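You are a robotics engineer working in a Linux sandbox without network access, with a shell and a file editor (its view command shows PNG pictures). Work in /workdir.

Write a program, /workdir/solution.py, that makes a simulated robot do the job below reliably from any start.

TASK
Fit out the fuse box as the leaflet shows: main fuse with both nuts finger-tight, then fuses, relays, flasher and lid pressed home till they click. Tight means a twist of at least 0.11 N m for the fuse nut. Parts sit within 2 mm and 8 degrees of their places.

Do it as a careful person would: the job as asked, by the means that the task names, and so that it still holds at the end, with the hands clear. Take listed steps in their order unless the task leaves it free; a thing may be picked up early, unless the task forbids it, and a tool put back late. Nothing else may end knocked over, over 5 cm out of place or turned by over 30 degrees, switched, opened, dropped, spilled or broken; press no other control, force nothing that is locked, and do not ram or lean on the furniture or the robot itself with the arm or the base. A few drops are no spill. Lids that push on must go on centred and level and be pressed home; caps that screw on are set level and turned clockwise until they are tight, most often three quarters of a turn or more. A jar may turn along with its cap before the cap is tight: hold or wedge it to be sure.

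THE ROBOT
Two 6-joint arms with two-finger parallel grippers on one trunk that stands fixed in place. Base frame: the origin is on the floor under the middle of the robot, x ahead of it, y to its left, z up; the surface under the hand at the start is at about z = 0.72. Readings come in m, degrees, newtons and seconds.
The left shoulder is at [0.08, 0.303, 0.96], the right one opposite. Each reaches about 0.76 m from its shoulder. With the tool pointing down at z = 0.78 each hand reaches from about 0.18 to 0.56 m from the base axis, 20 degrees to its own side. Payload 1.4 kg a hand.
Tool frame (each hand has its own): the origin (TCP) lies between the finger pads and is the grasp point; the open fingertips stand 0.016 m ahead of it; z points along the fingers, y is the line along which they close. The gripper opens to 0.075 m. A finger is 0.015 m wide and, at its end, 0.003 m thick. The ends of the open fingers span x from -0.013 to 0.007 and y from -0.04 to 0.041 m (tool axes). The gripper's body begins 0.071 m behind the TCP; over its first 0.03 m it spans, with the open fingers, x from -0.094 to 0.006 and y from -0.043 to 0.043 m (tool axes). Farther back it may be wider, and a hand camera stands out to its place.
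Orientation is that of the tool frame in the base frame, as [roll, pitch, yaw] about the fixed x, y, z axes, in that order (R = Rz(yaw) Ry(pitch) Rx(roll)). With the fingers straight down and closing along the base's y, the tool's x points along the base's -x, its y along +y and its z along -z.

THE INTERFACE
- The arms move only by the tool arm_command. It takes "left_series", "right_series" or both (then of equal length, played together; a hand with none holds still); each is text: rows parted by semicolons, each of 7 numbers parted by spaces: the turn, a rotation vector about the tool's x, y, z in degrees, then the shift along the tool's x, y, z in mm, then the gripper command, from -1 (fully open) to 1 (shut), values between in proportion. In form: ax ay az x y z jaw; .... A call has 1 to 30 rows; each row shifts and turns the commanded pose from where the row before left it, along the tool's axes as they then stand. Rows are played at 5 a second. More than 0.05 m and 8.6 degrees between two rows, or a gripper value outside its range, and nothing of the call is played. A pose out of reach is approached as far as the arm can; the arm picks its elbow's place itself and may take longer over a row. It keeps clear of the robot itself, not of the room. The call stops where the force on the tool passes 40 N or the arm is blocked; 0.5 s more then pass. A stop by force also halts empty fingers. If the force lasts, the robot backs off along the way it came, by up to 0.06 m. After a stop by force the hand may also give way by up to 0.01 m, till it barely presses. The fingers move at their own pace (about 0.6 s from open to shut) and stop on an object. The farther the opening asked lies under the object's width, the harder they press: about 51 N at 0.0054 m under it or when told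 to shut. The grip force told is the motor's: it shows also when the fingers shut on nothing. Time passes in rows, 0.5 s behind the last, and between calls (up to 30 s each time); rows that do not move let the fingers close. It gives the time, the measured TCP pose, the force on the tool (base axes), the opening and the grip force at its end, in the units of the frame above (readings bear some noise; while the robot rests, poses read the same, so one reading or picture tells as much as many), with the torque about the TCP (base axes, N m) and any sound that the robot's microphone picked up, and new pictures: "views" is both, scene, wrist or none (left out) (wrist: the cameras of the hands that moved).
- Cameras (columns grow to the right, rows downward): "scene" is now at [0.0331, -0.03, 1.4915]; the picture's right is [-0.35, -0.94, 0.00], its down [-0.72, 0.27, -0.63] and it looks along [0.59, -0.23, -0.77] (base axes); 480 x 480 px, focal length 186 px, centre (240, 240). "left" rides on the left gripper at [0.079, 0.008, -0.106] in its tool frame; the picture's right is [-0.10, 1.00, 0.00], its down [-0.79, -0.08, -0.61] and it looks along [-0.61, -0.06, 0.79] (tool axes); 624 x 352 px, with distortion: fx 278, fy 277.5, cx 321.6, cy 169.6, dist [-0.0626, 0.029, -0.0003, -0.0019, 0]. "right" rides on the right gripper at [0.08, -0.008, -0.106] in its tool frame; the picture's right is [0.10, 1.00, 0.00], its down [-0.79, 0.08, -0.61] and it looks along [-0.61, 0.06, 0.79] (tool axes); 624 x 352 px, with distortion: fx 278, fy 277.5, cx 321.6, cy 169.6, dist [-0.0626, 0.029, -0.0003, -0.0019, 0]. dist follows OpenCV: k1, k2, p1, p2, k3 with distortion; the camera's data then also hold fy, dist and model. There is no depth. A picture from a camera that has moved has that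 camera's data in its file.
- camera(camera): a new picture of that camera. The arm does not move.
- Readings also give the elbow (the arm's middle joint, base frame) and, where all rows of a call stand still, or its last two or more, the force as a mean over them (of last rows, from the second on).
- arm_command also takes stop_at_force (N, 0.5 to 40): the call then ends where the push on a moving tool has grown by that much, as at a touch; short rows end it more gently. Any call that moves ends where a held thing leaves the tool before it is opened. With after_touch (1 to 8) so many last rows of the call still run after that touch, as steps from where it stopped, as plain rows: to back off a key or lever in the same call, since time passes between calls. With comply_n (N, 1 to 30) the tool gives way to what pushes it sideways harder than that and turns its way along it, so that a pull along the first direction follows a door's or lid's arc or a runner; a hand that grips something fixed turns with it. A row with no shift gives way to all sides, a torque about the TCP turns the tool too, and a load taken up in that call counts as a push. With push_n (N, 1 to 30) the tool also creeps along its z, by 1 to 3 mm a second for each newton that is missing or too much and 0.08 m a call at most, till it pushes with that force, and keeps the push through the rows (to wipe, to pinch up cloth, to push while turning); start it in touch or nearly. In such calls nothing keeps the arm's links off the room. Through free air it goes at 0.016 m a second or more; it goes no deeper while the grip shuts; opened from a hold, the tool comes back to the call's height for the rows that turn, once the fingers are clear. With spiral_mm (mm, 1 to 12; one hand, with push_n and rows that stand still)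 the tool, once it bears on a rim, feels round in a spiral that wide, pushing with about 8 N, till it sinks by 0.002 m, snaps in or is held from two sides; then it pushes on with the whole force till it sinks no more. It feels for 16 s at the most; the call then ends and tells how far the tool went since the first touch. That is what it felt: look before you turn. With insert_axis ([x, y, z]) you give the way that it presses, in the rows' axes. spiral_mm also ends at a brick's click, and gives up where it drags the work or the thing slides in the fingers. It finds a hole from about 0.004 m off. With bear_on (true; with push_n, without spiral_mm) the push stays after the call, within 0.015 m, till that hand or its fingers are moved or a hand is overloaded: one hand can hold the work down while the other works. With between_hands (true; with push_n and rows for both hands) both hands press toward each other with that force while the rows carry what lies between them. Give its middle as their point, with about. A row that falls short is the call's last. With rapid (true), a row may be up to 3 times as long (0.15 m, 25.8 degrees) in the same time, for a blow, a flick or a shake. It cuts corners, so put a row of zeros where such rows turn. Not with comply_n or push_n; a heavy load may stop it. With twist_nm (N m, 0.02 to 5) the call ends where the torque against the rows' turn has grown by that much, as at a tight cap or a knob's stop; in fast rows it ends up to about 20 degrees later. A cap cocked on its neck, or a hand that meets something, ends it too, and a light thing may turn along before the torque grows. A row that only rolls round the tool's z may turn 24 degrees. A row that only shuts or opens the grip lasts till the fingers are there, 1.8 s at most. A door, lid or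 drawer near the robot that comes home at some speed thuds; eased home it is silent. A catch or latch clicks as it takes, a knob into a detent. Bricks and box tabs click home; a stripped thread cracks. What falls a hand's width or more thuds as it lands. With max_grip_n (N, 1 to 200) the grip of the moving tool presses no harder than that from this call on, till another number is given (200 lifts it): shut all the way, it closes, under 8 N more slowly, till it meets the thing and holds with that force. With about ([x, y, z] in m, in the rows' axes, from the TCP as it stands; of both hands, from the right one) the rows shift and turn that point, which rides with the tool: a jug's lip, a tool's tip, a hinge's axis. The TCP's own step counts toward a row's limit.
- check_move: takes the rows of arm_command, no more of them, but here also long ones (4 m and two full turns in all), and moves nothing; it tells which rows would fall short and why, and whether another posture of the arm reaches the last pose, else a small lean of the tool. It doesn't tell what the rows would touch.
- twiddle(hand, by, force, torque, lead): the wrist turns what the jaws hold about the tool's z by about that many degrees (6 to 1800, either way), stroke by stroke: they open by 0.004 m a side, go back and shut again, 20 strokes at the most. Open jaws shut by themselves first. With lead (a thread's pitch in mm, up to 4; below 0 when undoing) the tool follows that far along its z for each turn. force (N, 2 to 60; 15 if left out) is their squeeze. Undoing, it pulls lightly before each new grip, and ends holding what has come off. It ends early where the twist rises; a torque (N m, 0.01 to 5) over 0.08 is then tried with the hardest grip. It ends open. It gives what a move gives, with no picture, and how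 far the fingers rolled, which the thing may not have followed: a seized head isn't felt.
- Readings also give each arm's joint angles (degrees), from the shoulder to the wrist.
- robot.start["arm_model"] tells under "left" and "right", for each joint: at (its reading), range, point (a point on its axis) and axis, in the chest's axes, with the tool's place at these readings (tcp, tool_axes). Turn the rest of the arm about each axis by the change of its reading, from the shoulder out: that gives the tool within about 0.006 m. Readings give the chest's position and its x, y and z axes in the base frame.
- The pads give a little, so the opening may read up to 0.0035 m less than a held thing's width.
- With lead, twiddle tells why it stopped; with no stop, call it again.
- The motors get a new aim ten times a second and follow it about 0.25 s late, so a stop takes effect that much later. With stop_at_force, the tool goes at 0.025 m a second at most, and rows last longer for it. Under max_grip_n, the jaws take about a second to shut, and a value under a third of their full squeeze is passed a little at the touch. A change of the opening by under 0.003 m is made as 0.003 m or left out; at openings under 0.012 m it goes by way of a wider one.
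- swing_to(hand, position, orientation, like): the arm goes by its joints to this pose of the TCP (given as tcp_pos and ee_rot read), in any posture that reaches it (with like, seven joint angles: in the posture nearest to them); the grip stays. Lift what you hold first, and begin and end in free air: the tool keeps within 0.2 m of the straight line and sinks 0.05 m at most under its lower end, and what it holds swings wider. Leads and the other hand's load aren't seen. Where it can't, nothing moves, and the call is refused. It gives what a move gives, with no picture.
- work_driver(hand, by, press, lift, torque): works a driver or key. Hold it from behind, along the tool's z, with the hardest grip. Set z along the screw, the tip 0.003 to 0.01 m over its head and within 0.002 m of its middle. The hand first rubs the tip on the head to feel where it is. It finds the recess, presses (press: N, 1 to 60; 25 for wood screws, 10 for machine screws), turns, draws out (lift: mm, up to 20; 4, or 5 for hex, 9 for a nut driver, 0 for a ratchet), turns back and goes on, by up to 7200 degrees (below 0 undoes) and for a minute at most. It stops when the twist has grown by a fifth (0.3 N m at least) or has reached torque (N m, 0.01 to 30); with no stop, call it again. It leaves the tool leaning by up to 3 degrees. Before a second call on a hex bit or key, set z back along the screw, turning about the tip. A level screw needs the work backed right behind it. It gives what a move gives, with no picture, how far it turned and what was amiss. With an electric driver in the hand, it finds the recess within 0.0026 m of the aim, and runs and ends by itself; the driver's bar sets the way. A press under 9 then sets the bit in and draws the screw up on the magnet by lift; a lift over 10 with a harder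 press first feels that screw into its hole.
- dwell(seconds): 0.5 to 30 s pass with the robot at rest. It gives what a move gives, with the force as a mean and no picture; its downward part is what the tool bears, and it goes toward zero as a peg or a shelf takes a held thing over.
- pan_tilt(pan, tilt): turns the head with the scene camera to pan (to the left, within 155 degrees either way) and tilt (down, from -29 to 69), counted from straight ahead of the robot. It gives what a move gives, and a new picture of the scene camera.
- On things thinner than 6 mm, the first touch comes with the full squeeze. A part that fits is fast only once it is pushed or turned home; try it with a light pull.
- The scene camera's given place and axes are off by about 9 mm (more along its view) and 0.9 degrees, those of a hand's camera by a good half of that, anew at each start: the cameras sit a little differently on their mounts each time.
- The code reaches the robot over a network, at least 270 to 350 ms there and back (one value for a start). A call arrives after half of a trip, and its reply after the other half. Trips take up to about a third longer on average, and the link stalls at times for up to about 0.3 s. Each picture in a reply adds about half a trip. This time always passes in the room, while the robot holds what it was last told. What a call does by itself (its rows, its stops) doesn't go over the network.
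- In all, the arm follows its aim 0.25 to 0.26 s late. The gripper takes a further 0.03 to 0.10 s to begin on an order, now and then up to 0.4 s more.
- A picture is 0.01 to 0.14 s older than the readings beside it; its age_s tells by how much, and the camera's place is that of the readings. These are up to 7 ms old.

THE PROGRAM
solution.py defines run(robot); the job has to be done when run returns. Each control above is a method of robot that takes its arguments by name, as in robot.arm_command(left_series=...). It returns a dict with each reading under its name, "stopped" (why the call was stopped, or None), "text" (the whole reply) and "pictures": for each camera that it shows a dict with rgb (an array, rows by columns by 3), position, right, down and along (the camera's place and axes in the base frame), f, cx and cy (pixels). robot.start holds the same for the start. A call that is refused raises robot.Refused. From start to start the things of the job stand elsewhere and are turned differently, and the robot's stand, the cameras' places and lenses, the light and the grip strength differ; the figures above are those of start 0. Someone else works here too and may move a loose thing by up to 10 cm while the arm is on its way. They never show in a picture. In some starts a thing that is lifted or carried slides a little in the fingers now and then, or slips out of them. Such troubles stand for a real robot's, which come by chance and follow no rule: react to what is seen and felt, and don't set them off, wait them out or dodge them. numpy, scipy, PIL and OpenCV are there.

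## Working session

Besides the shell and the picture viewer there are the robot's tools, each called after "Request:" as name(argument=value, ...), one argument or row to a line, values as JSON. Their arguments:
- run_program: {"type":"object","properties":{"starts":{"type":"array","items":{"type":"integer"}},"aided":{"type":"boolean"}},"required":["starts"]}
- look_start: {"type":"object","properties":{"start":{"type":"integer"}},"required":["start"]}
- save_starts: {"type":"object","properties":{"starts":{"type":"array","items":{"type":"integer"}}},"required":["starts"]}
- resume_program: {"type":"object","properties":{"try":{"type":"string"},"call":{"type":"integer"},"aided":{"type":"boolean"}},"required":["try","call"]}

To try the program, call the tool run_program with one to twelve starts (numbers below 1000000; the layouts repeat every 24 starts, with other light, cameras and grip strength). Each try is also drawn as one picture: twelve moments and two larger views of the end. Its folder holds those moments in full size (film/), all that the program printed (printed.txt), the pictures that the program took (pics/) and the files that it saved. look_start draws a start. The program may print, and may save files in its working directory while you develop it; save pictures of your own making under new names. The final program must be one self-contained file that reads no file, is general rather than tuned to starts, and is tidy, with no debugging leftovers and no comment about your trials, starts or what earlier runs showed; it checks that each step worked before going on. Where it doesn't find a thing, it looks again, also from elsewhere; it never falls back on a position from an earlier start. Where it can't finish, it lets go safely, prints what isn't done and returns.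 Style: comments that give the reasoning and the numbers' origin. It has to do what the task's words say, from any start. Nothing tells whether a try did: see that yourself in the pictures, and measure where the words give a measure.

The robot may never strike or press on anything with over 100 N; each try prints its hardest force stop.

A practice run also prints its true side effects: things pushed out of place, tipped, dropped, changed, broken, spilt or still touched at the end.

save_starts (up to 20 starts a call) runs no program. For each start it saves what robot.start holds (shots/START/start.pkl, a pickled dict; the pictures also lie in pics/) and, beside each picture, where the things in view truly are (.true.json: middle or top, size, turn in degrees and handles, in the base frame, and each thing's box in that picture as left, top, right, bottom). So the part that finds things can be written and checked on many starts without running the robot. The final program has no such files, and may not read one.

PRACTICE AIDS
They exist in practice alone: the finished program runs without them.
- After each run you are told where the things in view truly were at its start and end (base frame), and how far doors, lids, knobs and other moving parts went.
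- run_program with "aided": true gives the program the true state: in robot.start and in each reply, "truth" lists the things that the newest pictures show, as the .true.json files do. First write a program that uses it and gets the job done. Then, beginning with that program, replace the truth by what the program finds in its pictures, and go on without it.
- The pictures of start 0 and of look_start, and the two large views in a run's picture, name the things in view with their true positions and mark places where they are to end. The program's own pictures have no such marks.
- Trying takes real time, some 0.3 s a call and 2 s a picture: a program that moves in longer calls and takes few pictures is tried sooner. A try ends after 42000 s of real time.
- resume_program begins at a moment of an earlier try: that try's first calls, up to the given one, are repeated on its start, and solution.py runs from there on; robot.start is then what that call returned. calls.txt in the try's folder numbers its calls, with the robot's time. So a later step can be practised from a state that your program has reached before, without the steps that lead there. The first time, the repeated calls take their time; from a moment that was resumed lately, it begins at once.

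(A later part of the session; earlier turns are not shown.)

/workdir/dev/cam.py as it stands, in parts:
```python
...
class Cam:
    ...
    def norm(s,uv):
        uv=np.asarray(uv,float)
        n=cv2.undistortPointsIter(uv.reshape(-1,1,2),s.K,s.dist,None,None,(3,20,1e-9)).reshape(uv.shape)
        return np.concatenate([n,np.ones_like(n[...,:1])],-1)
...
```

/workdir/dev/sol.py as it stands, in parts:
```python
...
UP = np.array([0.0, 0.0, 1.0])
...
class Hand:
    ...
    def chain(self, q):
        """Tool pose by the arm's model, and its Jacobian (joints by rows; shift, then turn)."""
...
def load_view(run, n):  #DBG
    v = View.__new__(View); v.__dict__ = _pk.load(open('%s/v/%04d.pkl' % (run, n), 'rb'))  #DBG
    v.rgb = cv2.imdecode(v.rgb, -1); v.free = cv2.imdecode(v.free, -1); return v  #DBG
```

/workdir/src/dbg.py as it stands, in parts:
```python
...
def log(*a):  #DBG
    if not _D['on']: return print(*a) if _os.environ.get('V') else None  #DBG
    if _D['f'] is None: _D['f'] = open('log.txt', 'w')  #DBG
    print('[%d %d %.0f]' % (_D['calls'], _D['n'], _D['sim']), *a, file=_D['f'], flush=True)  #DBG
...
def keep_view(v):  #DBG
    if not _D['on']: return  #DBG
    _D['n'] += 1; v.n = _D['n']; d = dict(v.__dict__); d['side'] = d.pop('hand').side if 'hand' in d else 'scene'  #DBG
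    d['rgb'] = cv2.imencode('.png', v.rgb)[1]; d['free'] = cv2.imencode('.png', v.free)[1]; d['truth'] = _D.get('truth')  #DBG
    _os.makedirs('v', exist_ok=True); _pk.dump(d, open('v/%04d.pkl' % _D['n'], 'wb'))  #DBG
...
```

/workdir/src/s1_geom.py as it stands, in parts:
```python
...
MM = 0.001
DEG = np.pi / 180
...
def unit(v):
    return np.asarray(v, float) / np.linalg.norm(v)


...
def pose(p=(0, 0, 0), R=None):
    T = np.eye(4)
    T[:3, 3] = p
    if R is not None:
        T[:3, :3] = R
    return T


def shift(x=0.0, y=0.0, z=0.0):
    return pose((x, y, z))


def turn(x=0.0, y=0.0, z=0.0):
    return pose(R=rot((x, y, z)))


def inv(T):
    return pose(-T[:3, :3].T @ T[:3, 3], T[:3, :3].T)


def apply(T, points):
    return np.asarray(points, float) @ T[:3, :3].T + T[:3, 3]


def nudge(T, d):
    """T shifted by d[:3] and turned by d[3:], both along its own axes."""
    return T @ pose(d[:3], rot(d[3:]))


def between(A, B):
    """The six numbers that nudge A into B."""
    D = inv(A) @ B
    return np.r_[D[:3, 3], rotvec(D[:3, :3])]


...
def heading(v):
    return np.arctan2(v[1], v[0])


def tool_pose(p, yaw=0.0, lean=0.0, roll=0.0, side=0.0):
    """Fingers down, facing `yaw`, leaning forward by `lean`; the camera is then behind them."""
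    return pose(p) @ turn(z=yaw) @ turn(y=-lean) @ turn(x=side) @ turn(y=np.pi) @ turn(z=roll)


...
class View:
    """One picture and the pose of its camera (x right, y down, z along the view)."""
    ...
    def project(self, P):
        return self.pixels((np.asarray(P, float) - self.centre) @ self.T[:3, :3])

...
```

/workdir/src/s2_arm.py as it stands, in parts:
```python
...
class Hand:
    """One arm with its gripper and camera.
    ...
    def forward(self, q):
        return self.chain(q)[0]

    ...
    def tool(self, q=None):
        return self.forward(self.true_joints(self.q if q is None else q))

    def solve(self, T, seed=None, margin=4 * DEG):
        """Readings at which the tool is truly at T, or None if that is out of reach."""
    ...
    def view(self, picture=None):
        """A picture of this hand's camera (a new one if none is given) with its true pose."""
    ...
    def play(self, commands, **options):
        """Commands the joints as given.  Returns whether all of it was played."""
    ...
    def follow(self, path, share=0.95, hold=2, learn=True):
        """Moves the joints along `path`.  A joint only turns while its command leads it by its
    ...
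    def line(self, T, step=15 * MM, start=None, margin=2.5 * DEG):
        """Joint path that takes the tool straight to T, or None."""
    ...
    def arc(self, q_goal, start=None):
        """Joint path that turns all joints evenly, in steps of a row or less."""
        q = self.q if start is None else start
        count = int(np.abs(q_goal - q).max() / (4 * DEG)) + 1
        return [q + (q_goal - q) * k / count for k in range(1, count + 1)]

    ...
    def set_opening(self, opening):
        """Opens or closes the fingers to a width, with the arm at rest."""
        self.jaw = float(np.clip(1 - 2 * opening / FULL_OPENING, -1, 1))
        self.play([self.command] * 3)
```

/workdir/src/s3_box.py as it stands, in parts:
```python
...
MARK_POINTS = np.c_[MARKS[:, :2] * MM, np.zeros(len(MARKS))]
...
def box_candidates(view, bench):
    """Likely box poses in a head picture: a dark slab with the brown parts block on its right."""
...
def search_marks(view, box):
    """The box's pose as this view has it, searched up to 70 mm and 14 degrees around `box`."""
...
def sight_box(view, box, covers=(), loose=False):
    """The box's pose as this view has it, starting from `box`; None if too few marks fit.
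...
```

View /workdir/pics/a.png

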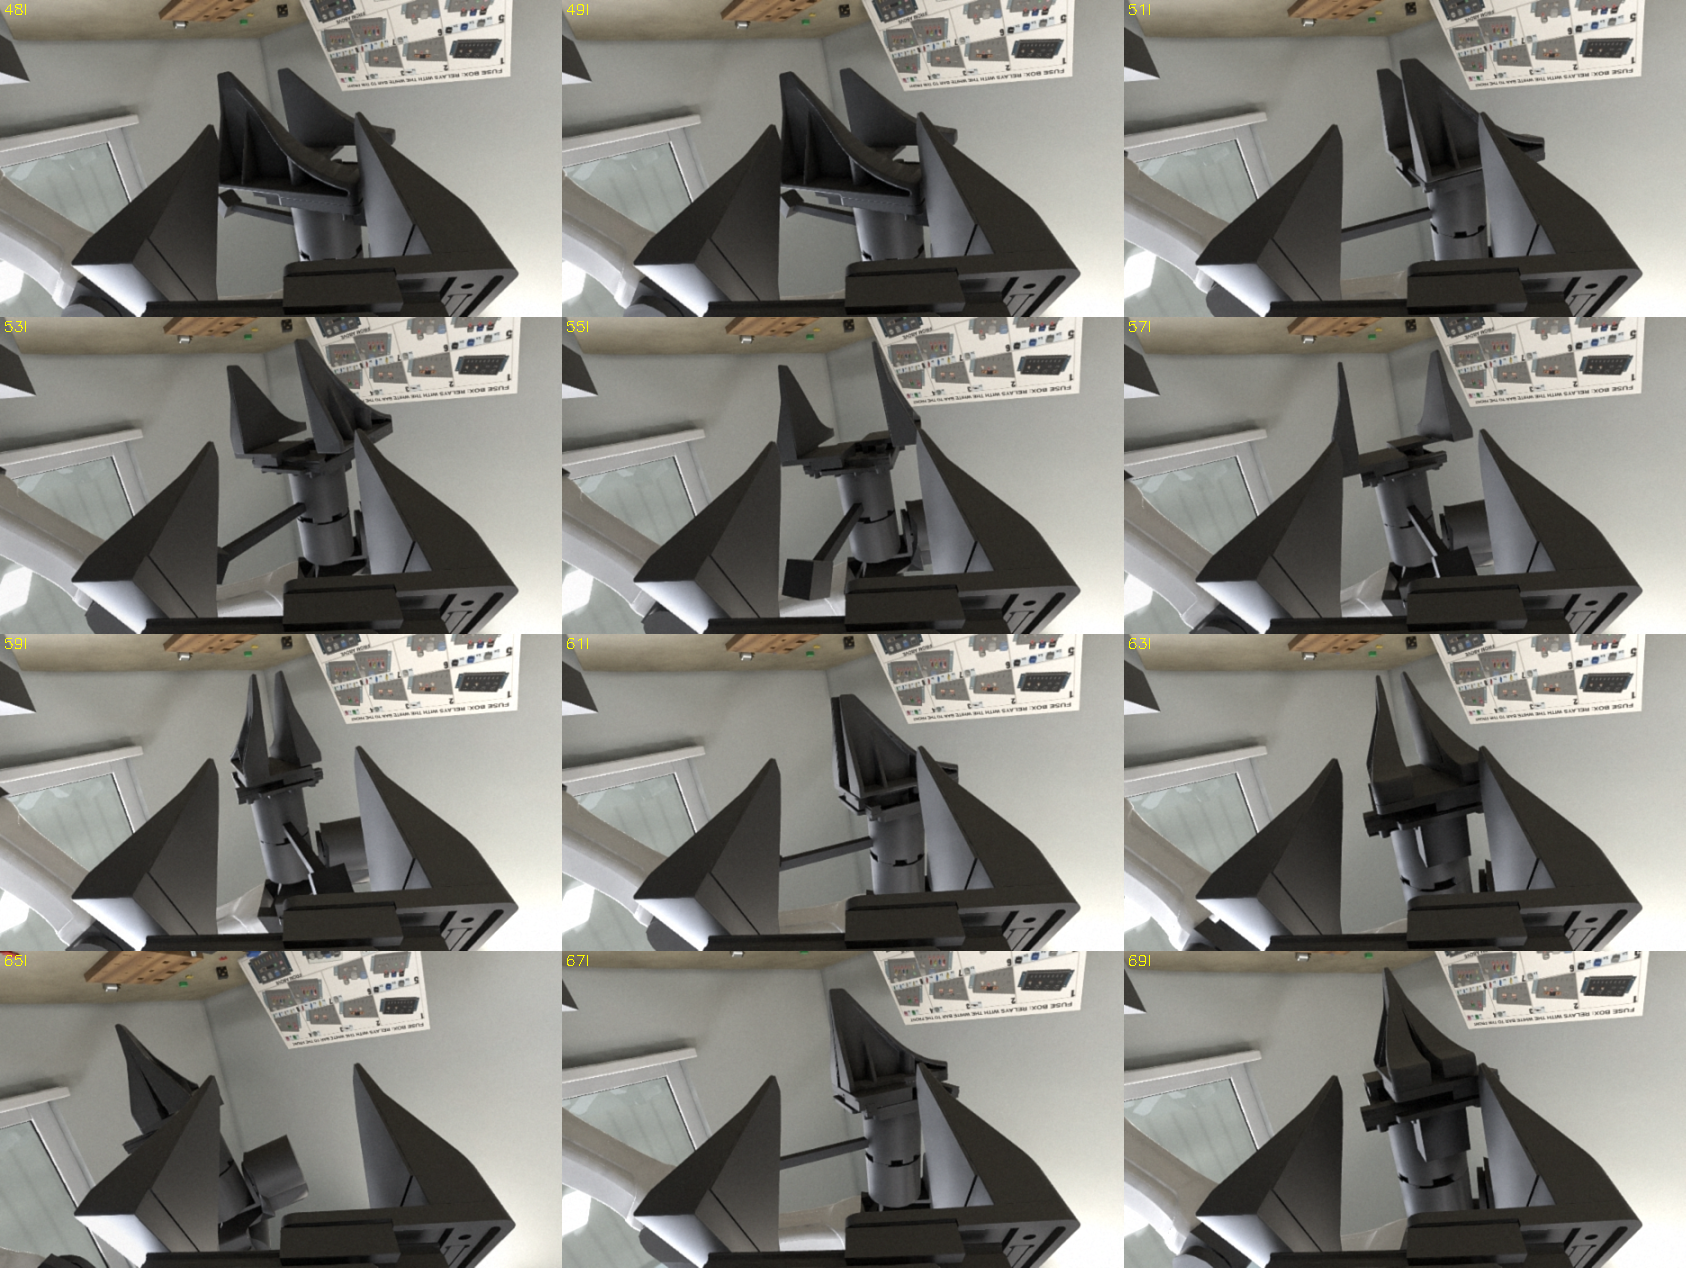

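```bash
cd /workdir && cat > dev/e1.py <<'E'


def look_pose(hand, target, distance, yaw, lean, roll=0.0, side=0.0, off=20 * DEG):
    R = tool_pose((0, 0, 0), yaw, lean, roll, side)[:3, :3]
    return pose(target - R @ (distance * np.array([-np.sin(off), 0, np.cos(off)]) + hand.eye[:3, 3]), R)


def lowest(T):
    return apply(T, [(0, .04, .016), (0, -.04, .016), (.1, 0, -.1), (-.094, .05, -.055), (-.094, -.05, -.055)])[:, 2].min()


def quick_cal(hand, views, box):
    prior = np.r_[[3 * DEG] * 6, [5 * MM] * 3, [0.7 * DEG] * 3, .02, .02, .003, .1]
    eye0 = hand.eye0
    def res(x):
        y = x * prior; out = [x]
        B = box @ shift(*y[12:15]) @ turn(z=y[15])
        for v in views:
            v.T = hand.forward(v.q + y[:6]) @ nudge(eye0, y[6:12])
            out.append((v.project(apply(B, MARK_POINTS[v.marks[0]])) - v.marks[1]).ravel() / 1.0)
        return np.concatenate(out)
    f = least_squares(res, np.zeros(16), loss='soft_l1', max_nfev=12)
    y = f.x * prior
    hand.offsets = y[:6]; hand.eye = nudge(eye0, y[6:12])
    log(hand.side, 'cal', y[:6] / DEG, y[6:9] / MM, y[9:12] / DEG, y[12:15] / MM, 'rms', np.sqrt(np.mean(f.fun[16:] ** 2)).round(2))
    return box @ shift(*y[12:15]) @ turn(z=y[15])


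def run(robot):
    rng = np.random.default_rng(1)
    hands = {s: Hand(robot, s) for s in ('left', 'right')}
    def park(h):
        sg = np.sign(h.shoulder[1])
        h.follow(h.arc(h.solve(tool_pose((0.26, sg * 0.46, 0.97), sg * 38 * DEG))))
    for h in hands.values():
        h.eye0 = h.eye.copy(); park(h)
    scene = View(robot.pan_tilt(pan=0, tilt=55)['pictures']['scene']); keep_view(scene)
    cands = box_candidates(scene, .72)
    log([(c[:2, 3] / MM, round(heading(c[:3, 0]) / DEG)) for c in cands])
    box = cands[0]
    order = sorted(hands.values(), key=lambda h: np.linalg.norm(h.shoulder - box[:3, 3]))
    _pk.dump(robot.start, open('start.pkl', 'wb'))
    for h in order:
        qs = []
        for k in range(3000):
            yaw = heading(box[:3, 3] - h.shoulder)
            wide = min(1, len(qs) / 3)
            tgt = apply(box, rng.uniform(-1, 1, 3) * (.02, .03, 0))
            T = look_pose(h, tgt, rng.uniform(.2 if wide else .27, .34), yaw, rng.uniform(-25, 45) * DEG, wide * rng.uniform(-105, 105) * DEG, wide * rng.uniform(-35, 35) * DEG)
            cam = (T @ h.eye)[:3, 3]
            if lowest(T) < (.84 if wide else .86) or unit(cam - tgt)[2] < .6 or apply(inv(box), [cam, T[:3, 3]])[:, 0].max() > .1:
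                continue
            q = h.solve(T, margin=7 * DEG)
            if q is not None: qs.append(q)
            if len(qs) == 24: break
        log(h.side, len(qs), k)
        path = qs[:1]; qs = qs[1:]
        while qs:
            path.append(qs.pop(int(np.argmin([np.abs(q - path[-1]).max() for q in qs]))))
        views = []
        for q in path:
            h.follow(h.arc(q)); h.play([h.command] * 2)
            v = h.view()
            b = sight_box(v, box, loose=True) if len(views) > 3 else None
            if b is None: b = sight_box(v, search_marks(v, box), loose=True)
            log(h.side, 'miss', (h.q - q) / DEG, None if b is None else (len(v.marks[0]), between(box, b) / [MM, MM, MM, DEG, DEG, DEG]))
            if b is not None:
                views.append(v)
                if len(views) in (1, 2, 4, 8, 14, 22):
                    nb = quick_cal(h, views, box)
                    if h is order[0]: box = nb
        h.follow(h.line(shift(z=.97 - h.tool()[2, 3]) @ h.tool()) or [h.q]); park(h)
        _pk.dump([(v.n, v.q, v.marks) for v in views], open(h.side + '_marks.pkl', 'wb'))
    _pk.dump(box, open('box.pkl', 'wb'))
    # survey
    for h in order:
        pts = [apply(box, (x, y, -.03)) for i, x in enumerate((-.2, -.07, .06, .18)) for y in np.arange(.24, -.45, -.135)[::(1, -1)[i % 2]]]
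        for p in pts:
            if min(hands.values(), key=lambda g: np.linalg.norm(g.shoulder - p)) is not h: continue
            for lean in range(-20, 50, 5):
                T = look_pose(h, p, .25, heading(p - h.shoulder), lean * DEG)
                T[2, 3] += max(0, .82 - lowest(T))
                q = h.solve(T, margin=7 * DEG)
                if q is not None: break
            if q is None: log('no view', p); continue
            h.follow(h.arc(q)); h.play([h.command] * 2); h.view(); log('survey', h.side, p, lean)
        h.follow(h.line(shift(z=.97 - h.tool()[2, 3]) @ h.tool()) or [h.q]); park(h)
        for op in (.05, .03, .015, .005, .075):
            h.set_opening(op); h.play([h.command] * 2); h.view(); log('opening', op, h.opening)
E
tools/build dev/e1.py; ls -la runs/010_start0 | head
```

```text
total 1516
drwxr-xr-x  4 agent agent    4096 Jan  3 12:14 .
drwxr-xr-x 10 agent agent    4096 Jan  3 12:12 ..
-rw-r--r--  1 agent agent    1885 Jan  1  1970 calls.txt
drwxr-xr-x  2 agent agent    4096 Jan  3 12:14 film
-rw-r--r--  1 agent agent 1008977 Jan  1  1970 film.png
-rw-r--r--  1 agent agent     140 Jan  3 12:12 log.txt
drwxr-xr-x  2 agent agent    4096 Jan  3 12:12 pics
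-rw-r--r--  1 agent agent       0 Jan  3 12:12 printed.txt
-rw-r--r--  1 agent agent    2061 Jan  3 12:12 r001.pkl
```

Request:
run_program(
  starts=[0,12],
)

```text
start 0: the program ran to its end; ended at 444 s after 259 calls; force stops 0; side effects: none; picture: runs/011_start0/film.png
truly, at the start (base frame, m): main fuse middle [0.423, 0.041, 0.726], turned 75.0 degrees; ten amp fuse middle [0.687, -0.377, 0.722], turned -41.0 degrees; fifteen amp fuse middle [0.418, -0.273, 0.722], turned -97.0 degrees; ten amp fuse middle [0.31, -0.424, 0.722], turned 39.0 degrees; fifteen amp fuse middle [0.568, -0.593, 0.722], turned 131.0 degrees; twenty amp fuse middle [0.314, -0.215, 0.722], turned -153.0 degrees; horn relay middle [0.728, -0.453, 0.734], turned 116.0 degrees; fan relay middle [0.699, -0.281, 0.734], turned -164.0 degrees; pump relay middle [0.415, -0.172, 0.734], turned -63.0 degrees; flasher unit middle [0.475, -0.566, 0.734], turned -99.0 degrees; cartridge fuse middle [0.368, -0.27, 0.726], turned 63.0 degrees; fuse nut middle [0.445, -0.114, 0.725], turned -123.0 degrees; fuse nut middle [0.503, -0.306, 0.725], turned -139.0 degrees; fuse box lid middle [0.673, 0.062, 0.749], turned -178.0 degrees; fuse block middle [0.517, -0.439, 0.728], turned -100.0 degrees; short lead boot middle [0.596, 0.477, 0.728], turned 170.0 degrees
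truly, at the end (base frame, m): main fuse middle [0.423, 0.041, 0.726], turned 75.0 degrees; ten amp fuse middle [0.687, -0.377, 0.722], turned -41.0 degrees; fifteen amp fuse middle [0.418, -0.273, 0.722], turned -97.0 degrees; ten amp fuse middle [0.31, -0.424, 0.722], turned 39.0 degrees; thirty amp fuse middle [0.712, -0.109, 0.722], turned -74.0 degrees; fifteen amp fuse middle [0.568, -0.593, 0.722], turned 131.0 degrees; horn relay middle [0.728, -0.453, 0.734], turned 116.0 degrees; fan relay middle [0.699, -0.281, 0.734], turned -164.0 degrees; pump relay middle [0.415, -0.172, 0.734], turned -63.0 degrees; flasher unit middle [0.475, -0.566, 0.734], turned -99.0 degrees; cartridge fuse middle [0.368, -0.27, 0.726], turned 63.0 degrees; cartridge fuse middle [0.676, -0.598, 0.726], turned 82.0 degrees; fuse nut middle [0.445, -0.114, 0.725], turned -123.0 degrees; fuse nut middle [0.503, -0.306, 0.725], turned -139.0 degrees; fuse box lid middle [0.673, 0.062, 0.749], turned -178.0 degrees; fuse block middle [0.517, -0.439, 0.728], turned -100.0 degrees

start 12: the program ran to its end; ended at 422 s after 253 calls; force stops 0; side effects: none; picture: runs/011_start12/film.png
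truly, at the start (base frame, m): main fuse middle [0.539, 0.206, 0.726], turned 22.0 degrees; ten amp fuse middle [0.317, -0.158, 0.722], turned 65.0 degrees; fifteen amp fuse middle [0.675, -0.315, 0.722], turned -158.0 degrees; twenty amp fuse middle [0.48, 0.077, 0.722], turned 140.0 degrees; ten amp fuse middle [0.479, 0.032, 0.722], turned 174.0 degrees; thirty amp fuse middle [0.404, 0.074, 0.722], turned -160.0 degrees; five amp fuse middle [0.344, -0.219, 0.722], turned 79.0 degrees; twenty amp fuse middle [0.392, -0.404, 0.722], turned 65.0 degrees; horn relay middle [0.42, -0.037, 0.734], turned 60.0 degrees; fan relay middle [0.763, -0.31, 0.734], turned -35.0 degrees; pump relay middle [0.736, 0.055, 0.734], turned 80.0 degrees; flasher unit middle [0.34, -0.289, 0.734], turned -89.0 degrees; cartridge fuse middle [0.398, -0.288, 0.726], turned 83.0 degrees; cartridge fuse middle [0.752, -0.226, 0.726], turned -178.0 degrees; fuse nut middle [0.459, -0.073, 0.725], turned -160.0 degrees; fuse nut middle [0.578, 0.315, 0.725], turned -161.0 degrees
truly, at the end (base frame, m): main fuse middle [0.539, 0.206, 0.726], turned 22.0 degrees; fifteen amp fuse middle [0.675, -0.315, 0.722], turned -158.0 degrees; fifteen amp fuse middle [0.69, -0.41, 0.722], turned -9.0 degrees; five amp fuse middle [0.344, -0.219, 0.722], turned 79.0 degrees; twenty amp fuse middle [0.392, -0.404, 0.722], turned 65.0 degrees; horn relay middle [0.42, -0.037, 0.734], turned 60.0 degrees; fan relay middle [0.763, -0.31, 0.734], turned -35.0 degrees; pump relay middle [0.736, 0.055, 0.734], turned 80.0 degrees; flasher unit middle [0.34, -0.289, 0.734], turned -89.0 degrees; cartridge fuse middle [0.398, -0.288, 0.726], turned 83.0 degrees; cartridge fuse middle [0.752, -0.226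, 0.726], turned -178.0 degrees; fuse nut middle [0.578, 0.315, 0.725], turned -161.0 degrees; fuse box lid middle [0.716, 0.219, 0.749], turned 144.0 degrees; fuse block middle [0.542, -0.285, 0.728], turned -105.0 degrees
```

```bash
cd /workdir; cat runs/011_start0/log.txt | cut -c1-190 | grep -v survey; tail -2 runs/011_start0/trace.txt | cut -c1-250;  grep -E 'cal|None|array\(\[[0-9]+\.' runs/011_start12/log.txt | cut -c1-200 | grep -E 'cal|None'; tail -1 runs/011_start12/trace.txt | cut -c1-50
```

```text
[2 1 6] [(array([ 556., -188.]), -8), (array([ 544., -272.]), -8), (array([ 772., -324.]), -60)]
[2 1 6] right 24 103
[4 2 14] right miss [ 0.3  -0.06  0.24  0.08 -0.05  0.23] (12, array([-8.24,  0.78, -9.88, -1.02,  1.02, -1.31]))
[4 2 14] right cal [-0.35 -0.78 -0.51 -0.05 -0.46 -0.16] [-0.23  0.22 -0.18] [-0.01  0.02  0.02] [-1.48  3.3  -0.1 ] rms 0.12
[6 3 19] right miss [-0.21 -0.15  0.27  0.45 -0.23  0.22] (8, array([ 1.73,  1.07, -0.24, -0.26, -0.29,  0.04]))
[6 3 19] right cal [-0.3  -0.96 -0.03 -0.42 -0.4   0.4 ] [ 1.12  0.59 -0.72] [0.01 0.1  0.05] [-1.26  1.78 -0.3 ] rms 0.13
[8 4 24] right miss [ 0.05  0.49  0.09 -0.2   0.17  0.08] (10, array([ 0.2 , -0.15, -0.19,  0.13, -0.36,  0.02]))
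[10 5 29] right miss [ 0.01  0.35 -0.35  0.33 -0.32 -0.49] (10, array([ 1.55, -0.66, -1.2 ,  0.07, -0.34, -0.15]))
[10 5 29] right cal [ 0.19 -1.61  1.88 -1.38 -0.43  1.95] [-1.53  2.11 -3.49] [ 0.21 -0.14  0.08] [-6.64 -1.87 -2.11] rms 0.3
[12 6 34] right miss [-0.06  0.    0.05 -0.17 -0.07  0.18] (12, array([ 1.26, -0.4 , -0.12,  0.32, -0.15,  0.3 ]))
[14 7 39] right miss [ 0.09 -0.06  0.06 -0.04 -0.19  0.15] (14, array([ 4.05, -4.83,  1.79,  0.59,  0.04,  0.23]))
[16 8 44] right miss [-0.19  0.21  0.29 -0.03  0.04 -0.24] (13, array([ 3.16, -3.34,  0.96,  0.87, -0.23,  0.55]))
[18 9 49] right miss [ 0.14 -0.24  0.48 -0.34  0.21  0.01] (14, array([ 2.4 , -0.25, -0.14,  0.46, -0.01,  0.14]))
[18 9 49] right cal [ 0.14 -0.32  1.01 -2.05 -0.04  0.5 ] [-6.57  1.97 -3.48] [-0.22  0.54  1.03] [ 8.61  1.12 -2.52] rms 0.52
[20 10 54] right miss [-0.11  0.27 -0.6   0.4   0.1  -0.14] (13, array([-0.21,  1.86, -0.71,  0.5 ,  0.62,  0.36]))
[22 11 58] right miss [-0.02 -0.53  0.55 -0.13 -0.01  0.22] (13, array([ 0.74,  0.65, -0.47,  0.01,  0.49,  0.19]))
[24 12 63] right miss [-0.15 -0.21 -0.15 -0.02  0.09  0.15] (11, array([0.05, 2.13, 0.23, 0.23, 0.52, 0.49]))
[26 13 68] right miss [-0.08  0.26 -0.19 -0.1  -0.07  0.17] (12, array([-0.58,  2.09, -0.54,  0.03,  0.38,  0.23]))
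[28 14 76] right miss [ 0.15 -0.45  0.74 -0.39 -0.02 -0.22] (12, array([-0.02,  0.33, -0.16,  0.77,  0.53,  0.12]))
[30 15 82] right miss [ 0.16  0.24 -0.2  -0.   -0.31 -0.08] (11, array([-1.16,  2.48, -0.46,  1.04, -0.28,  0.23]))
[30 15 82] right cal [ 0.06  0.21  0.2  -1.5   0.04  0.63] [-3.53  3.32 -5.06] [-0.22  0.25  0.45] [-0.27 -0.48  0.89] rms 0.55
[32 16 87] right miss [-0.12  0.34 -0.45  0.43 -0.37 -0.3 ] (9, array([ 0.08,  1.57, -0.01,  0.17,  0.1 ,  0.03]))
[34 17 92] right miss [ 0.03  0.08 -0.01  0.16  0.08  0.06] (13, array([ 0.06,  0.67, -0.08,  0.08, -0.07,  0.01]))
[36 18 96] right miss [-0.03 -0.22 -0.19  0.29  0.15  0.08] (12, array([-0.26,  1.36, -0.44,  0.11,  0.1 ,  0.19]))
[38 19 102] right miss [-0.15 -0.12  0.04  0.09  0.37 -0.34] (8, array([-0.78,  1.3 ,  0.77,  0.17,  0.03, -0.06]))
[40 20 107] right miss [-0.11  0.31  0.33 -0.3  -0.02  0.02] (10, array([-0.73,  1.37,  1.1 ,  0.06, -0.09, -0.06]))
[42 21 112] right miss [-0.08 -0.62  0.95 -0.74 -0.11 -0.15] (12, array([ 0.25,  1.63,  0.14, -0.03, -0.07, -0.03]))
[44 22 117] right miss [-0.01  0.17  0.03  0.11 -0.16 -0.15] (8, array([ 0.67,  0.6 ,  0.02, -0.21, -0.02, -0.13]))
[46 23 122] right miss [ 0.1   0.01 -0.01 -0.04  0.07 -0.11] (11, array([ 0.93,  0.11, -0.03,  0.01, -0.22, -0.03]))
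[46 23 122] right cal [ 0.    0.5  -0.18 -1.09 -0.01  0.7 ] [-3.3   4.48 -6.22] [-0.25  0.16  0.35] [-0.89 -0.26  0.6 ] rms 0.56
[48 24 128] right miss [ 0.16 -0.19 -0.04  0.06 -0.09  0.23] None
[50 25 136] right miss [ 0.05 -0.29 -0.28  0.34  0.03  0.06] (8, array([ 0.12, -1.25, -0.32, -0.12,  0.29, -0.15]))
[52 25 145] left 24 612
[54 26 154] left miss [ 0.06  0.25 -0.73  0.7  -0.99  0.07] (11, array([-16.33,   8.26,  -0.83,  -1.33,   2.43,   1.43]))
[54 26 154] left cal [ 0.66  0.58 -0.48 -1.25  1.78 -1.4 ] [-0.09 -0.21  0.61] [-0.02  0.03  0.12] [-5.62  6.2   0.15] rms 0.07
[56 27 157] left miss [-0.01 -0.24  0.22  0.31 -0.05  0.27] (12, array([-7.05,  4.52,  0.13, -0.02,  0.19,  0.29]))
[56 27 157] left cal [ 0.15 -0.1  -1.13 -1.93  0.27 -2.61] [ -0.23 -10.03  -1.79] [ 1.84 -0.05  0.1 ] [-7.2   6.16  0.19] rms 0.4
[58 28 163] left miss [-0.21 -0.05 -0.52  0.24 -0.36  0.33] (9, array([ 0.37, 12.43,  2.46, -0.24, -0.3 , -0.32]))
[60 29 167] left miss [-0.07  1.68 -1.15  0.49  0.07  0.36] (10, array([ 5.1 , 16.16,  7.38, -0.41, -0.41,  0.06]))
[60 29 167] left cal [-0.29  0.5   1.6  -4.42 -0.48 -3.71] [ 1.28  7.55 -0.01] [ 0.74 -0.07  0.05] [-1.49  1.21  0.57] rms 0.59
[62 30 172] left miss [ 0.06  0.28  0.34 -0.14  0.54 -0.29] (9, array([ 0.95,  4.45,  0.15, -0.57, -0.3 , -1.32]))
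[64 31 176] left miss [-0.28 -0.31  0.33 -0.42 -0.01  0.09] (11, array([-1.25,  1.22,  0.45, -0.61, -0.12, -1.76]))
[66 32 180] left miss [-0.05 -0.16 -0.18  0.13  0.43 -0.27] (12, array([ 0.83,  2.15,  1.2 , -1.  , -0.38, -1.72]))
[68 33 184] left miss [ 0.25  0.52 -0.41  0.01 -0.07  0.35] (11, array([ 2.97,  4.86,  2.72, -0.96, -0.78, -1.66]))
[68 33 184] left cal [ 0.42  0.18  0.24 -2.27  1.25 -1.29] [ 2.33  3.31 14.95] [ 0.77 -0.11 -0.1 ] [ 5.78 -3.07 -0.98] rms 0.89
[70 34 190] left miss [ 0.03 -0.2  -0.1  -0.11 -0.29 -0.01] (14, array([ 7.12, -3.33, -1.89, -0.46, -0.32,  0.76]))
[72 35 195] left miss [-0.09  0.31 -0.52  0.48 -0.14  0.12] (14, array([ 8.18, -2.61, -1.75, -1.17, -0.77,  0.63]))
[74 36 200] left miss [-0.03  0.31 -2.95  0.95  0.14 -0.11] (13, array([ 5.19, -4.69, -2.51, -0.68, -0.43,  0.66]))
[76 37 206] left miss [ 0.04 -0.43 -1.03  0.29 -0.06 -0.02] (13, array([ 7.73, -0.3 , -1.86, -1.07, -0.52,  0.63]))
[79 38 216] left miss [ 0.03  0.17  0.17  0.11  0.06 -0.07] (12, array([ 3.98, -6.42, -1.27, -0.81,  0.89, -0.32]))
[81 39 220] left miss [-0.13 -0.61  0.94  0.21 -0.04  0.23] (12, array([ 3.11, -7.76, -0.52, -0.84,  1.06, -0.52]))
[81 39 220] left cal [ 0.23  0.53  0.13 -1.1   1.13 -2.44] [2.26 4.67 6.45] [-0.41 -0.02  0.01] [-2.86  3.49 -0.49] rms 0.9
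[83 40 225] left miss [-0.14 -0.19 -0.12 -0.54  0.02 -0.24] (7, array([-3.79,  3.85,  0.05, -0.07,  0.7 , -0.52]))
[85 41 230] left miss [-0.12  0.55 -0.45  0.39  0.11 -0.5 ] (11, array([-4.11,  2.95,  0.92, -0.15,  0.79, -0.74]))
[87 42 234] left miss [-0.04 -0.35  0.55 -0.16 -0.15  0.08] (8, array([-3.41,  4.54, -0.45,  0.07,  0.89, -0.63]))
[89 43 238] left miss [-0.15  0.29 -0.01  0.01 -0.06  0.06] (9, array([-3.74,  4.06, -0.39,  0.19,  0.85, -0.62]))
[91 44 242] left miss [-0.09 -0.04  0.17 -0.18  0.37  0.09] (10, array([-3.19,  4.78,  0.38, -0.06,  0.83, -0.7 ]))
[93 45 247] left miss [-0.05  0.01 -0.16  0.43 -0.08 -0.03] (8, array([-3.28,  4.69, -1.02,  0.22,  0.88, -0.51]))
[95 46 252] left miss [-0.    0.23 -0.51 -0.3  -0.17 -0.27] (8, array([-4.17,  4.79, -1.54,  0.27,  1.34, -0.45]))
[97 47 257] left miss [ 0.02  0.06 -0.12  0.13  0.06  0.27] (8, array([-3.5 ,  4.82, -1.53,  0.46,  1.13, -0.31]))
[97 47 257] left cal [ 0.35  0.56 -0.   -1.35  1.43 -2.25] [3.18 2.42 6.95] [-0.69 -0.23 -0.19] [-0.93  2.48  0.18] rms 0.81
[99 48 263] left miss [ 0.14  0.26 -1.41  0.46  0.19  0.17] (8, array([ 0.68,  3.13, -1.08, -0.22, -0.08, -0.22]))
[101 49 269] left miss [-0.1   0.46 -0.37  0.33 -0.22 -0.34] (8, array([-1.19,  1.71,  0.78,  0.34,  0.44,  0.14]))
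[148 70 382] opening 0.05 0.0502
[150 71 386] opening 0.03 0.03
[152 72 390] opening 0.015 0.0149
[154 73 393] opening 0.005 0.0059
[156 74 397] opening 0.075 0.0749
[168 79 429] opening 0.05 0.0502
[170 80 432] opening 0.03 0.03
[172 81 436] opening 0.015 0.0149
[174 82 439] opening 0.005 0.0059
[176 83 443] opening 0.075 0.0746
175 441.7 378/11 send l tip [258.1  459.2  954.85] q [-38.79   5.31 100.51  75.13  88.93   1.71] F [-1.31 -0.96 -0.97] M [ 0.05 -0.02  0.01] op 0.0746 0.1 
176 442.9 379/11 send l tip [258.1  459.2  954.85] q [-38.79   5.31 100.51  75.13  88.93   1.71] F [-1.61 -1.28 -1.13] M [ 0.02 -0.01 -0.04] op 0.0746 0.1 
[4 2 16] right cal [-0.12 -1.1  -0.   -1.24  0.01 -0.61] [-0.14 -1.01 -0.69] [-0.12  0.01 -0.02] [11.98 17.5   0.22] rms 0.1
[6 3 21] right cal [-0.65 -1.01 -0.7  -1.55 -1.03 -1.79] [ 0.53 -5.81 -1.82] [ 0.4   0.06 -0.08] [0.15 2.26 0.07] rms 0.12
[10 5 30] right cal [-0.03  0.46 -0.57 -3.32 -0.68 -1.09] [ -2.26  -0.85 -14.74] [ 0.72 -0.06  0.  ] [-3.21 -2.26 -1.8 ] rms 0.37
[18 9 48] right cal [-0.73 -0.01  0.05 -3.01 -1.97 -2.45] [-3.82 -3.83 -5.78] [0.12 0.11 0.13] [ 1.09  3.19 -3.16] rms 0.65
[30 15 80] right cal [-0.54  0.5   0.05 -3.27 -1.94 -2.33] [-1.94 -0.53 -7.18] [ 0.25 -0.33 -0.27] [-1.68  1.59 -1.86] rms 0.7
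[32 16 85] right miss [-0.2  -0.53  0.41 -0.69  0.1  -0.01] None
[48 24 124] right cal [-0.36  0.69 -0.33 -2.94 -2.   -2.07] [-1.41 -1.   -8.26] [ 0.17 -0.43 -0.36] [-1.73  0.67  0.52] rms 1.6
[55 26 149] left cal [-1.02  0.3  -0.12 -0.92 -1.96  0.91] [ 0.24 -0.55 -0.05] [-0.07 -0.03 -0.1 ] [ 2.59 -5.38  0.17] rms 0.13
[57 27 154] left cal [-1.33  0.04 -0.05 -1.01 -2.68  0.12] [ 0.25 -2.86 -0.19] [ 0.19 -0.08 -0.09] [ 1.32 -5.07  0.27] rms 0.18
[61 29 162] left cal [-1.26  0.83  0.3  -1.66 -2.82  1.03] [ -2.49   2.15 -13.11] [0.15 0.58 0.5 ] [-8.4  -2.79  0.73] rms 0.56
[69 33 180] left cal [-1.22  0.96 -0.69 -0.97 -2.93  1.08] [-3.48  5.75 -9.34] [1.09 0.97 0.79] [-4.67 -4.05  2.74] rms 2.15
[81 39 209] left cal [-1.28  0.76 -0.26 -1.86 -3.07  0.69] [-0.41  5.78 -6.8 ] [1.62 0.52 0.33] [-0.81 -4.85  1.71] rms 2.15
[98 47 254] left cal [-1.21  0.51  0.59 -2.64 -2.91  0.71] [ 0.68  0.5  -8.16] [0.57 0.25 0.09] [-1.1  -4.52  0.33] rms 2.42
172 421.4 372/10 send l tip [259.28 459.03 956.41]
```

```bash
cd /workdir && cat > tools/cal0.py <<'E'
import sys;sys.path[:0]=['/workdir/dev','/workdir/tools']
from sol import *; from mont import *
class Rb: pass
def load(run):
    r=Rb(); r.start=pickle.load(open(run+'/start.pkl','rb')); box=pickle.load(open(run+'/box.pkl','rb')); out={}
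    for s in('left','right'):
        h=Hand(r,s); vs=[]
        for n,q,m in pickle.load(open(f'{run}/{s}_marks.pkl','rb')):
            v=load_view(run,n); v.marks=m; v.prev=load_view(run,n-1).__dict__.get('q',q); vs.append(v)
        out[s]=(h,vs)
    return out,box
def grav(h,q):
    # torque of unit masses: hand (at 100 mm behind the TCP on the roll axis), hand offset, wrist, elbow
    T,J=h.chain(q); g=-UP
    def tq(p): return (J[:,:3]+np.cross(J[:,3:],T[:3,:3]@p))@g
    return tq(np.array([-.044,0,-.10])), tq(np.array([0,0,-.10]))
if __name__=='__main__':
  for run in sys.argv[1:]:
    D,box=load(run)
    for s,(h,vs) in D.items():
        G=np.array([grav(h,v.q) for v in vs]); Dr=np.array([np.sign(v.q-v.prev) for v in vs])
        g=G[:,0].copy(); g[:,5]=G[:,1,5]; gs=g/np.array([1,.4,.25,.15,.1,.044])
        for name,F in [('const',[]),('grav',[gs]),('dir',[Dr]),('sgn',[np.tanh(gs*20)]),('g+d',[gs,Dr]),('g+s',[gs,np.tanh(gs*20)]),('g+q',[gs,np.array([v.q-h.q_start for v in vs])])]:
            prior=np.r_[[2*DEG]*6,[5*MM]*3,[.7*DEG]*3,.02,.02,.002,.1,.01,[1.5*DEG]*6*len(F)]
            K0=vs[0].K.copy()
            def res(x):
                y=x*prior;out=[x*.3];B=box@shift(*y[12:15])@turn(z=y[15]);E=nudge(h.eye,y[6:12])
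                for i,v in enumerate(vs):
                    v.T=h.forward(v.q+y[:6]+sum(f[i]*y[17+6*k:23+6*k] for k,f in enumerate(F)))@E
                    v.K=K0.copy();v.K[[0,1],[0,1]]*=1+y[16]
                    out.append((v.project(apply(B,MARK_POINTS[v.marks[0]]))-v.marks[1]).ravel())
                return np.concatenate(out)
            f=least_squares(res,np.zeros(len(prior)),loss='soft_l1',max_nfev=15);y=f.x*prior
            for v in vs:v.K=K0
            print(run[-7:],s[0],'%-5s'%name,'%.2f'%np.sqrt(np.mean(f.fun[len(prior):]**2)),y[:6]/DEG,y[6:9]/MM,y[12:15]/MM,'%.3f'%y[16],y[17:]/DEG)
E
time python3 tools/cal0.py runs/011_start0 runs/011_start12
```

```text
_start0 l const 0.79 [ 0.29  0.55  0.07 -1.46  1.43 -1.92] [3.81 2.81 5.64] [ 0.    2.82 -0.06] 0.008 []
_start0 l grav  0.77 [ 0.29 -2.95  1.4  -1.84  1.42 -1.9 ] [4.21 0.97 9.94] [0.16 2.6  0.39] 0.004 [-0.    1.84 -0.17  0.33  1.21  0.2 ]
_start0 l dir   0.70 [ 0.29  0.59 -0.16 -1.23  1.46 -2.06] [3.81 2.21 5.28] [-0.06  3.08  0.64] 0.009 [-0.05 -0.02 -0.03 -0.03 -0.06 -0.16]
_start0 l sgn   0.77 [ 0.28  0.44 -0.05 -0.92  1.43 -1.98] [3.47 3.22 4.94] [-0.59  3.21  0.72] 0.005 [ 0.    0.25 -0.02 -0.51 -0.11  0.08]
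_start0 l g+d   0.66 [ 0.3  -2.86  0.81 -1.76  1.47 -2.11] [ 4.6  -0.06 10.88] [ 1.37  2.13 -0.08] 0.005 [ 0.    1.83  0.03  0.69  1.5   0.03 -0.05 -0.01 -0.   -0.02 -0.08 -0.16]
_start0 l g+s   0.72 [ 0.26 -1.5   0.69 -1.11  1.35 -1.84] [3.48 1.63 8.05] [-0.82  3.21 -2.2 ] 0.008 [-0.    1.61  0.06  0.07  1.67  2.16  0.   -0.83  0.39 -0.62 -0.13 -0.97]
_start0 l g+q   0.76 [ 0.26 -1.94  1.59 -2.16  1.37 -1.93] [4.16 0.82 9.8 ] [-0.58  2.99  0.68] 0.004 [ 0.    1.21 -0.59  0.09  0.09  0.5   0.03 -0.46 -0.74 -0.8  -0.64  0.11]
_start0 r const 0.56 [-0.    0.49 -0.19 -1.1  -0.02  0.64] [-3.33  4.69 -6.15] [0.14 0.06 0.02] 0.000 []
_start0 r grav  0.55 [ 0.01 -1.64  0.82 -0.88 -0.02  0.75] [-3.36  4.77 -5.77] [-2.47 -0.96  3.76] -0.000 [-0.    1.08 -0.35  0.36  0.56  0.07]
_start0 r dir   0.50 [-0.    0.53 -0.4  -0.97 -0.04  0.55] [-3.3   4.46 -7.02] [0.71 0.14 0.66] 0.004 [-0.09  0.    0.02  0.01 -0.07 -0.04]
_start0 r sgn   0.55 [-0.    0.36 -0.2  -0.93 -0.01  0.6 ] [-3.39  4.69 -6.53] [0.21 0.03 0.91] -0.001 [ 0.    0.2  -0.11 -0.12 -0.08  0.08]
_start0 r g+d   0.49 [ 0.01 -0.54 -0.13 -1.03 -0.03  0.63] [-3.3   4.45 -6.54] [-0.87 -0.46  1.36] 0.003 [ 0.    0.58  0.24 -0.13  0.35  0.02 -0.08 -0.01  0.01  0.01 -0.06 -0.04]
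_start0 r g+s   0.52 [ 0.   -1.24  0.6  -0.5  -0.03  0.72] [-3.31  5.12 -6.68] [-3.54 -1.42  4.93] -0.000 [-0.    1.2  -0.24  0.13  0.76 -0.09 -0.   -0.7   0.34 -0.39 -0.08  0.1 ]
_start0 r g+q   0.53 [ 0.05 -1.14  0.5  -1.07 -0.01  0.77] [-3.18  5.55 -6.96] [-1.59 -0.98  4.24] 0.001 [ 0.    0.79 -0.09  0.33  5.   -0.07 -0.21 -0.06 -0.03  0.17  2.86 -0.06]
start12 l const 2.32 [-0.93  0.58  0.3  -2.38 -2.96  0.81] [ 0.69  1.54 -9.96] [-1.58 -8.    0.52] 0.010 []
start12 l grav  2.21 [-0.9   1.85 -2.16 -2.85 -2.85  0.68] [ 1.94 -4.59 -3.58] [  1.28  -8.75 -15.35] 0.008 [-0.   -0.47  2.36 -0.67  2.13  0.19]
start12 l dir   2.25 [-0.93  0.47 -0.08 -2.12 -3.04  0.96] [ 0.93  0.86 -7.97] [ 0.36 -8.92  2.21] 0.009 [-0.06  0.1   0.09 -0.04 -0.11  0.03]
start12 l sgn   2.21 [-0.92  0.36  0.28 -1.34 -2.94  0.78] [ 0.19 -0.23 -9.09] [-2.07 -7.84 -1.7 ] 0.010 [ 0.    0.18  0.15 -0.97  0.16  0.05]
start12 l g+d   2.10 [-0.93  4.36 -3.55 -2.72 -2.95  0.65] [ 1.93 -7.58 -0.07] [  5.38 -10.15 -20.64] 0.005 [-0.   -1.72  2.51 -0.26  2.35  0.35 -0.07  0.08  0.03 -0.08 -0.11  0.02]
start12 l g+s   2.14 [-0.91  1.   -1.17 -1.66 -2.86  0.66] [ 1.38 -5.07 -3.2 ] [  0.88  -8.65 -15.2 ] 0.007 [-0.   -0.31  2.1  -0.43  1.82  0.57  0.    0.55 -0.65 -1.16  0.12 -0.15]
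start12 l g+q   1.83 [ 0.35 -2.25 -4.27 -1.75 -2.59  1.3 ] [ 1.51 -3.2  -0.64] [ 18.51  -3.71 -33.07] 0.003 [-0.    6.89  2.46  2.98 15.2  -1.68 -1.91 -0.7   4.21  5.03  6.65 -0.42]
start12 r const 1.59 [-0.2   0.57 -0.35 -2.91 -1.98 -2.04] [-0.89 -0.78 -7.55] [-0.54  1.54  0.81] -0.000 []
start12 r grav  1.58 [-0.21 -0.41  0.87 -2.8  -2.   -2.12] [-0.6  -1.   -7.74] [-2.    0.32  2.68] -0.000 [-0.    0.39 -0.67  0.08  0.28  0.21]
start12 r dir   1.47 [-0.18  0.36 -0.41 -2.73 -1.97 -1.88] [ 0.15  0.44 -7.66] [-0.2   1.79  2.14] 0.003 [-0.09 -0.01 -0.05 -0.07 -0.2   0.13]
start12 r sgn   1.59 [-0.2   0.37 -0.22 -1.44 -1.98 -2.07] [-0.95 -0.98 -7.48] [-0.52  1.5   0.87] -0.001 [-0.    0.2  -0.12 -1.47 -0.    0.05]
start12 r g+d   1.46 [-0.18 -1.12  0.82 -2.72 -1.98 -1.85] [ 0.07  0.32 -6.96] [-0.95  1.3   4.87] 0.003 [ 0.    0.7  -0.75  0.64  0.34  0.05 -0.09 -0.01 -0.05 -0.07 -0.2   0.14]
start12 r g+s   1.56 [-0.21 -0.22  0.52 -1.74 -2.   -2.11] [-0.52 -1.16 -7.78] [-2.08  0.27  1.93] 0.000 [-0.    0.38 -0.64  0.09  0.48  0.65  0.   -0.13  0.3  -1.04 -0.03 -0.16]
start12 r g+q   1.51 [-0.22 -2.03  0.98 -2.1  -1.97 -1.92] [-0.68 -1.24 -6.61] [-2.02  0.51  2.3 ] 0.001 [-0.    1.51 -0.79 -0.02 -1.78  0.94  0.31  0.43  0.71  0.35 -1.28  0.3 ]
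real	0m29.904s
user	0m55.916s
sys	0m0.156s
```

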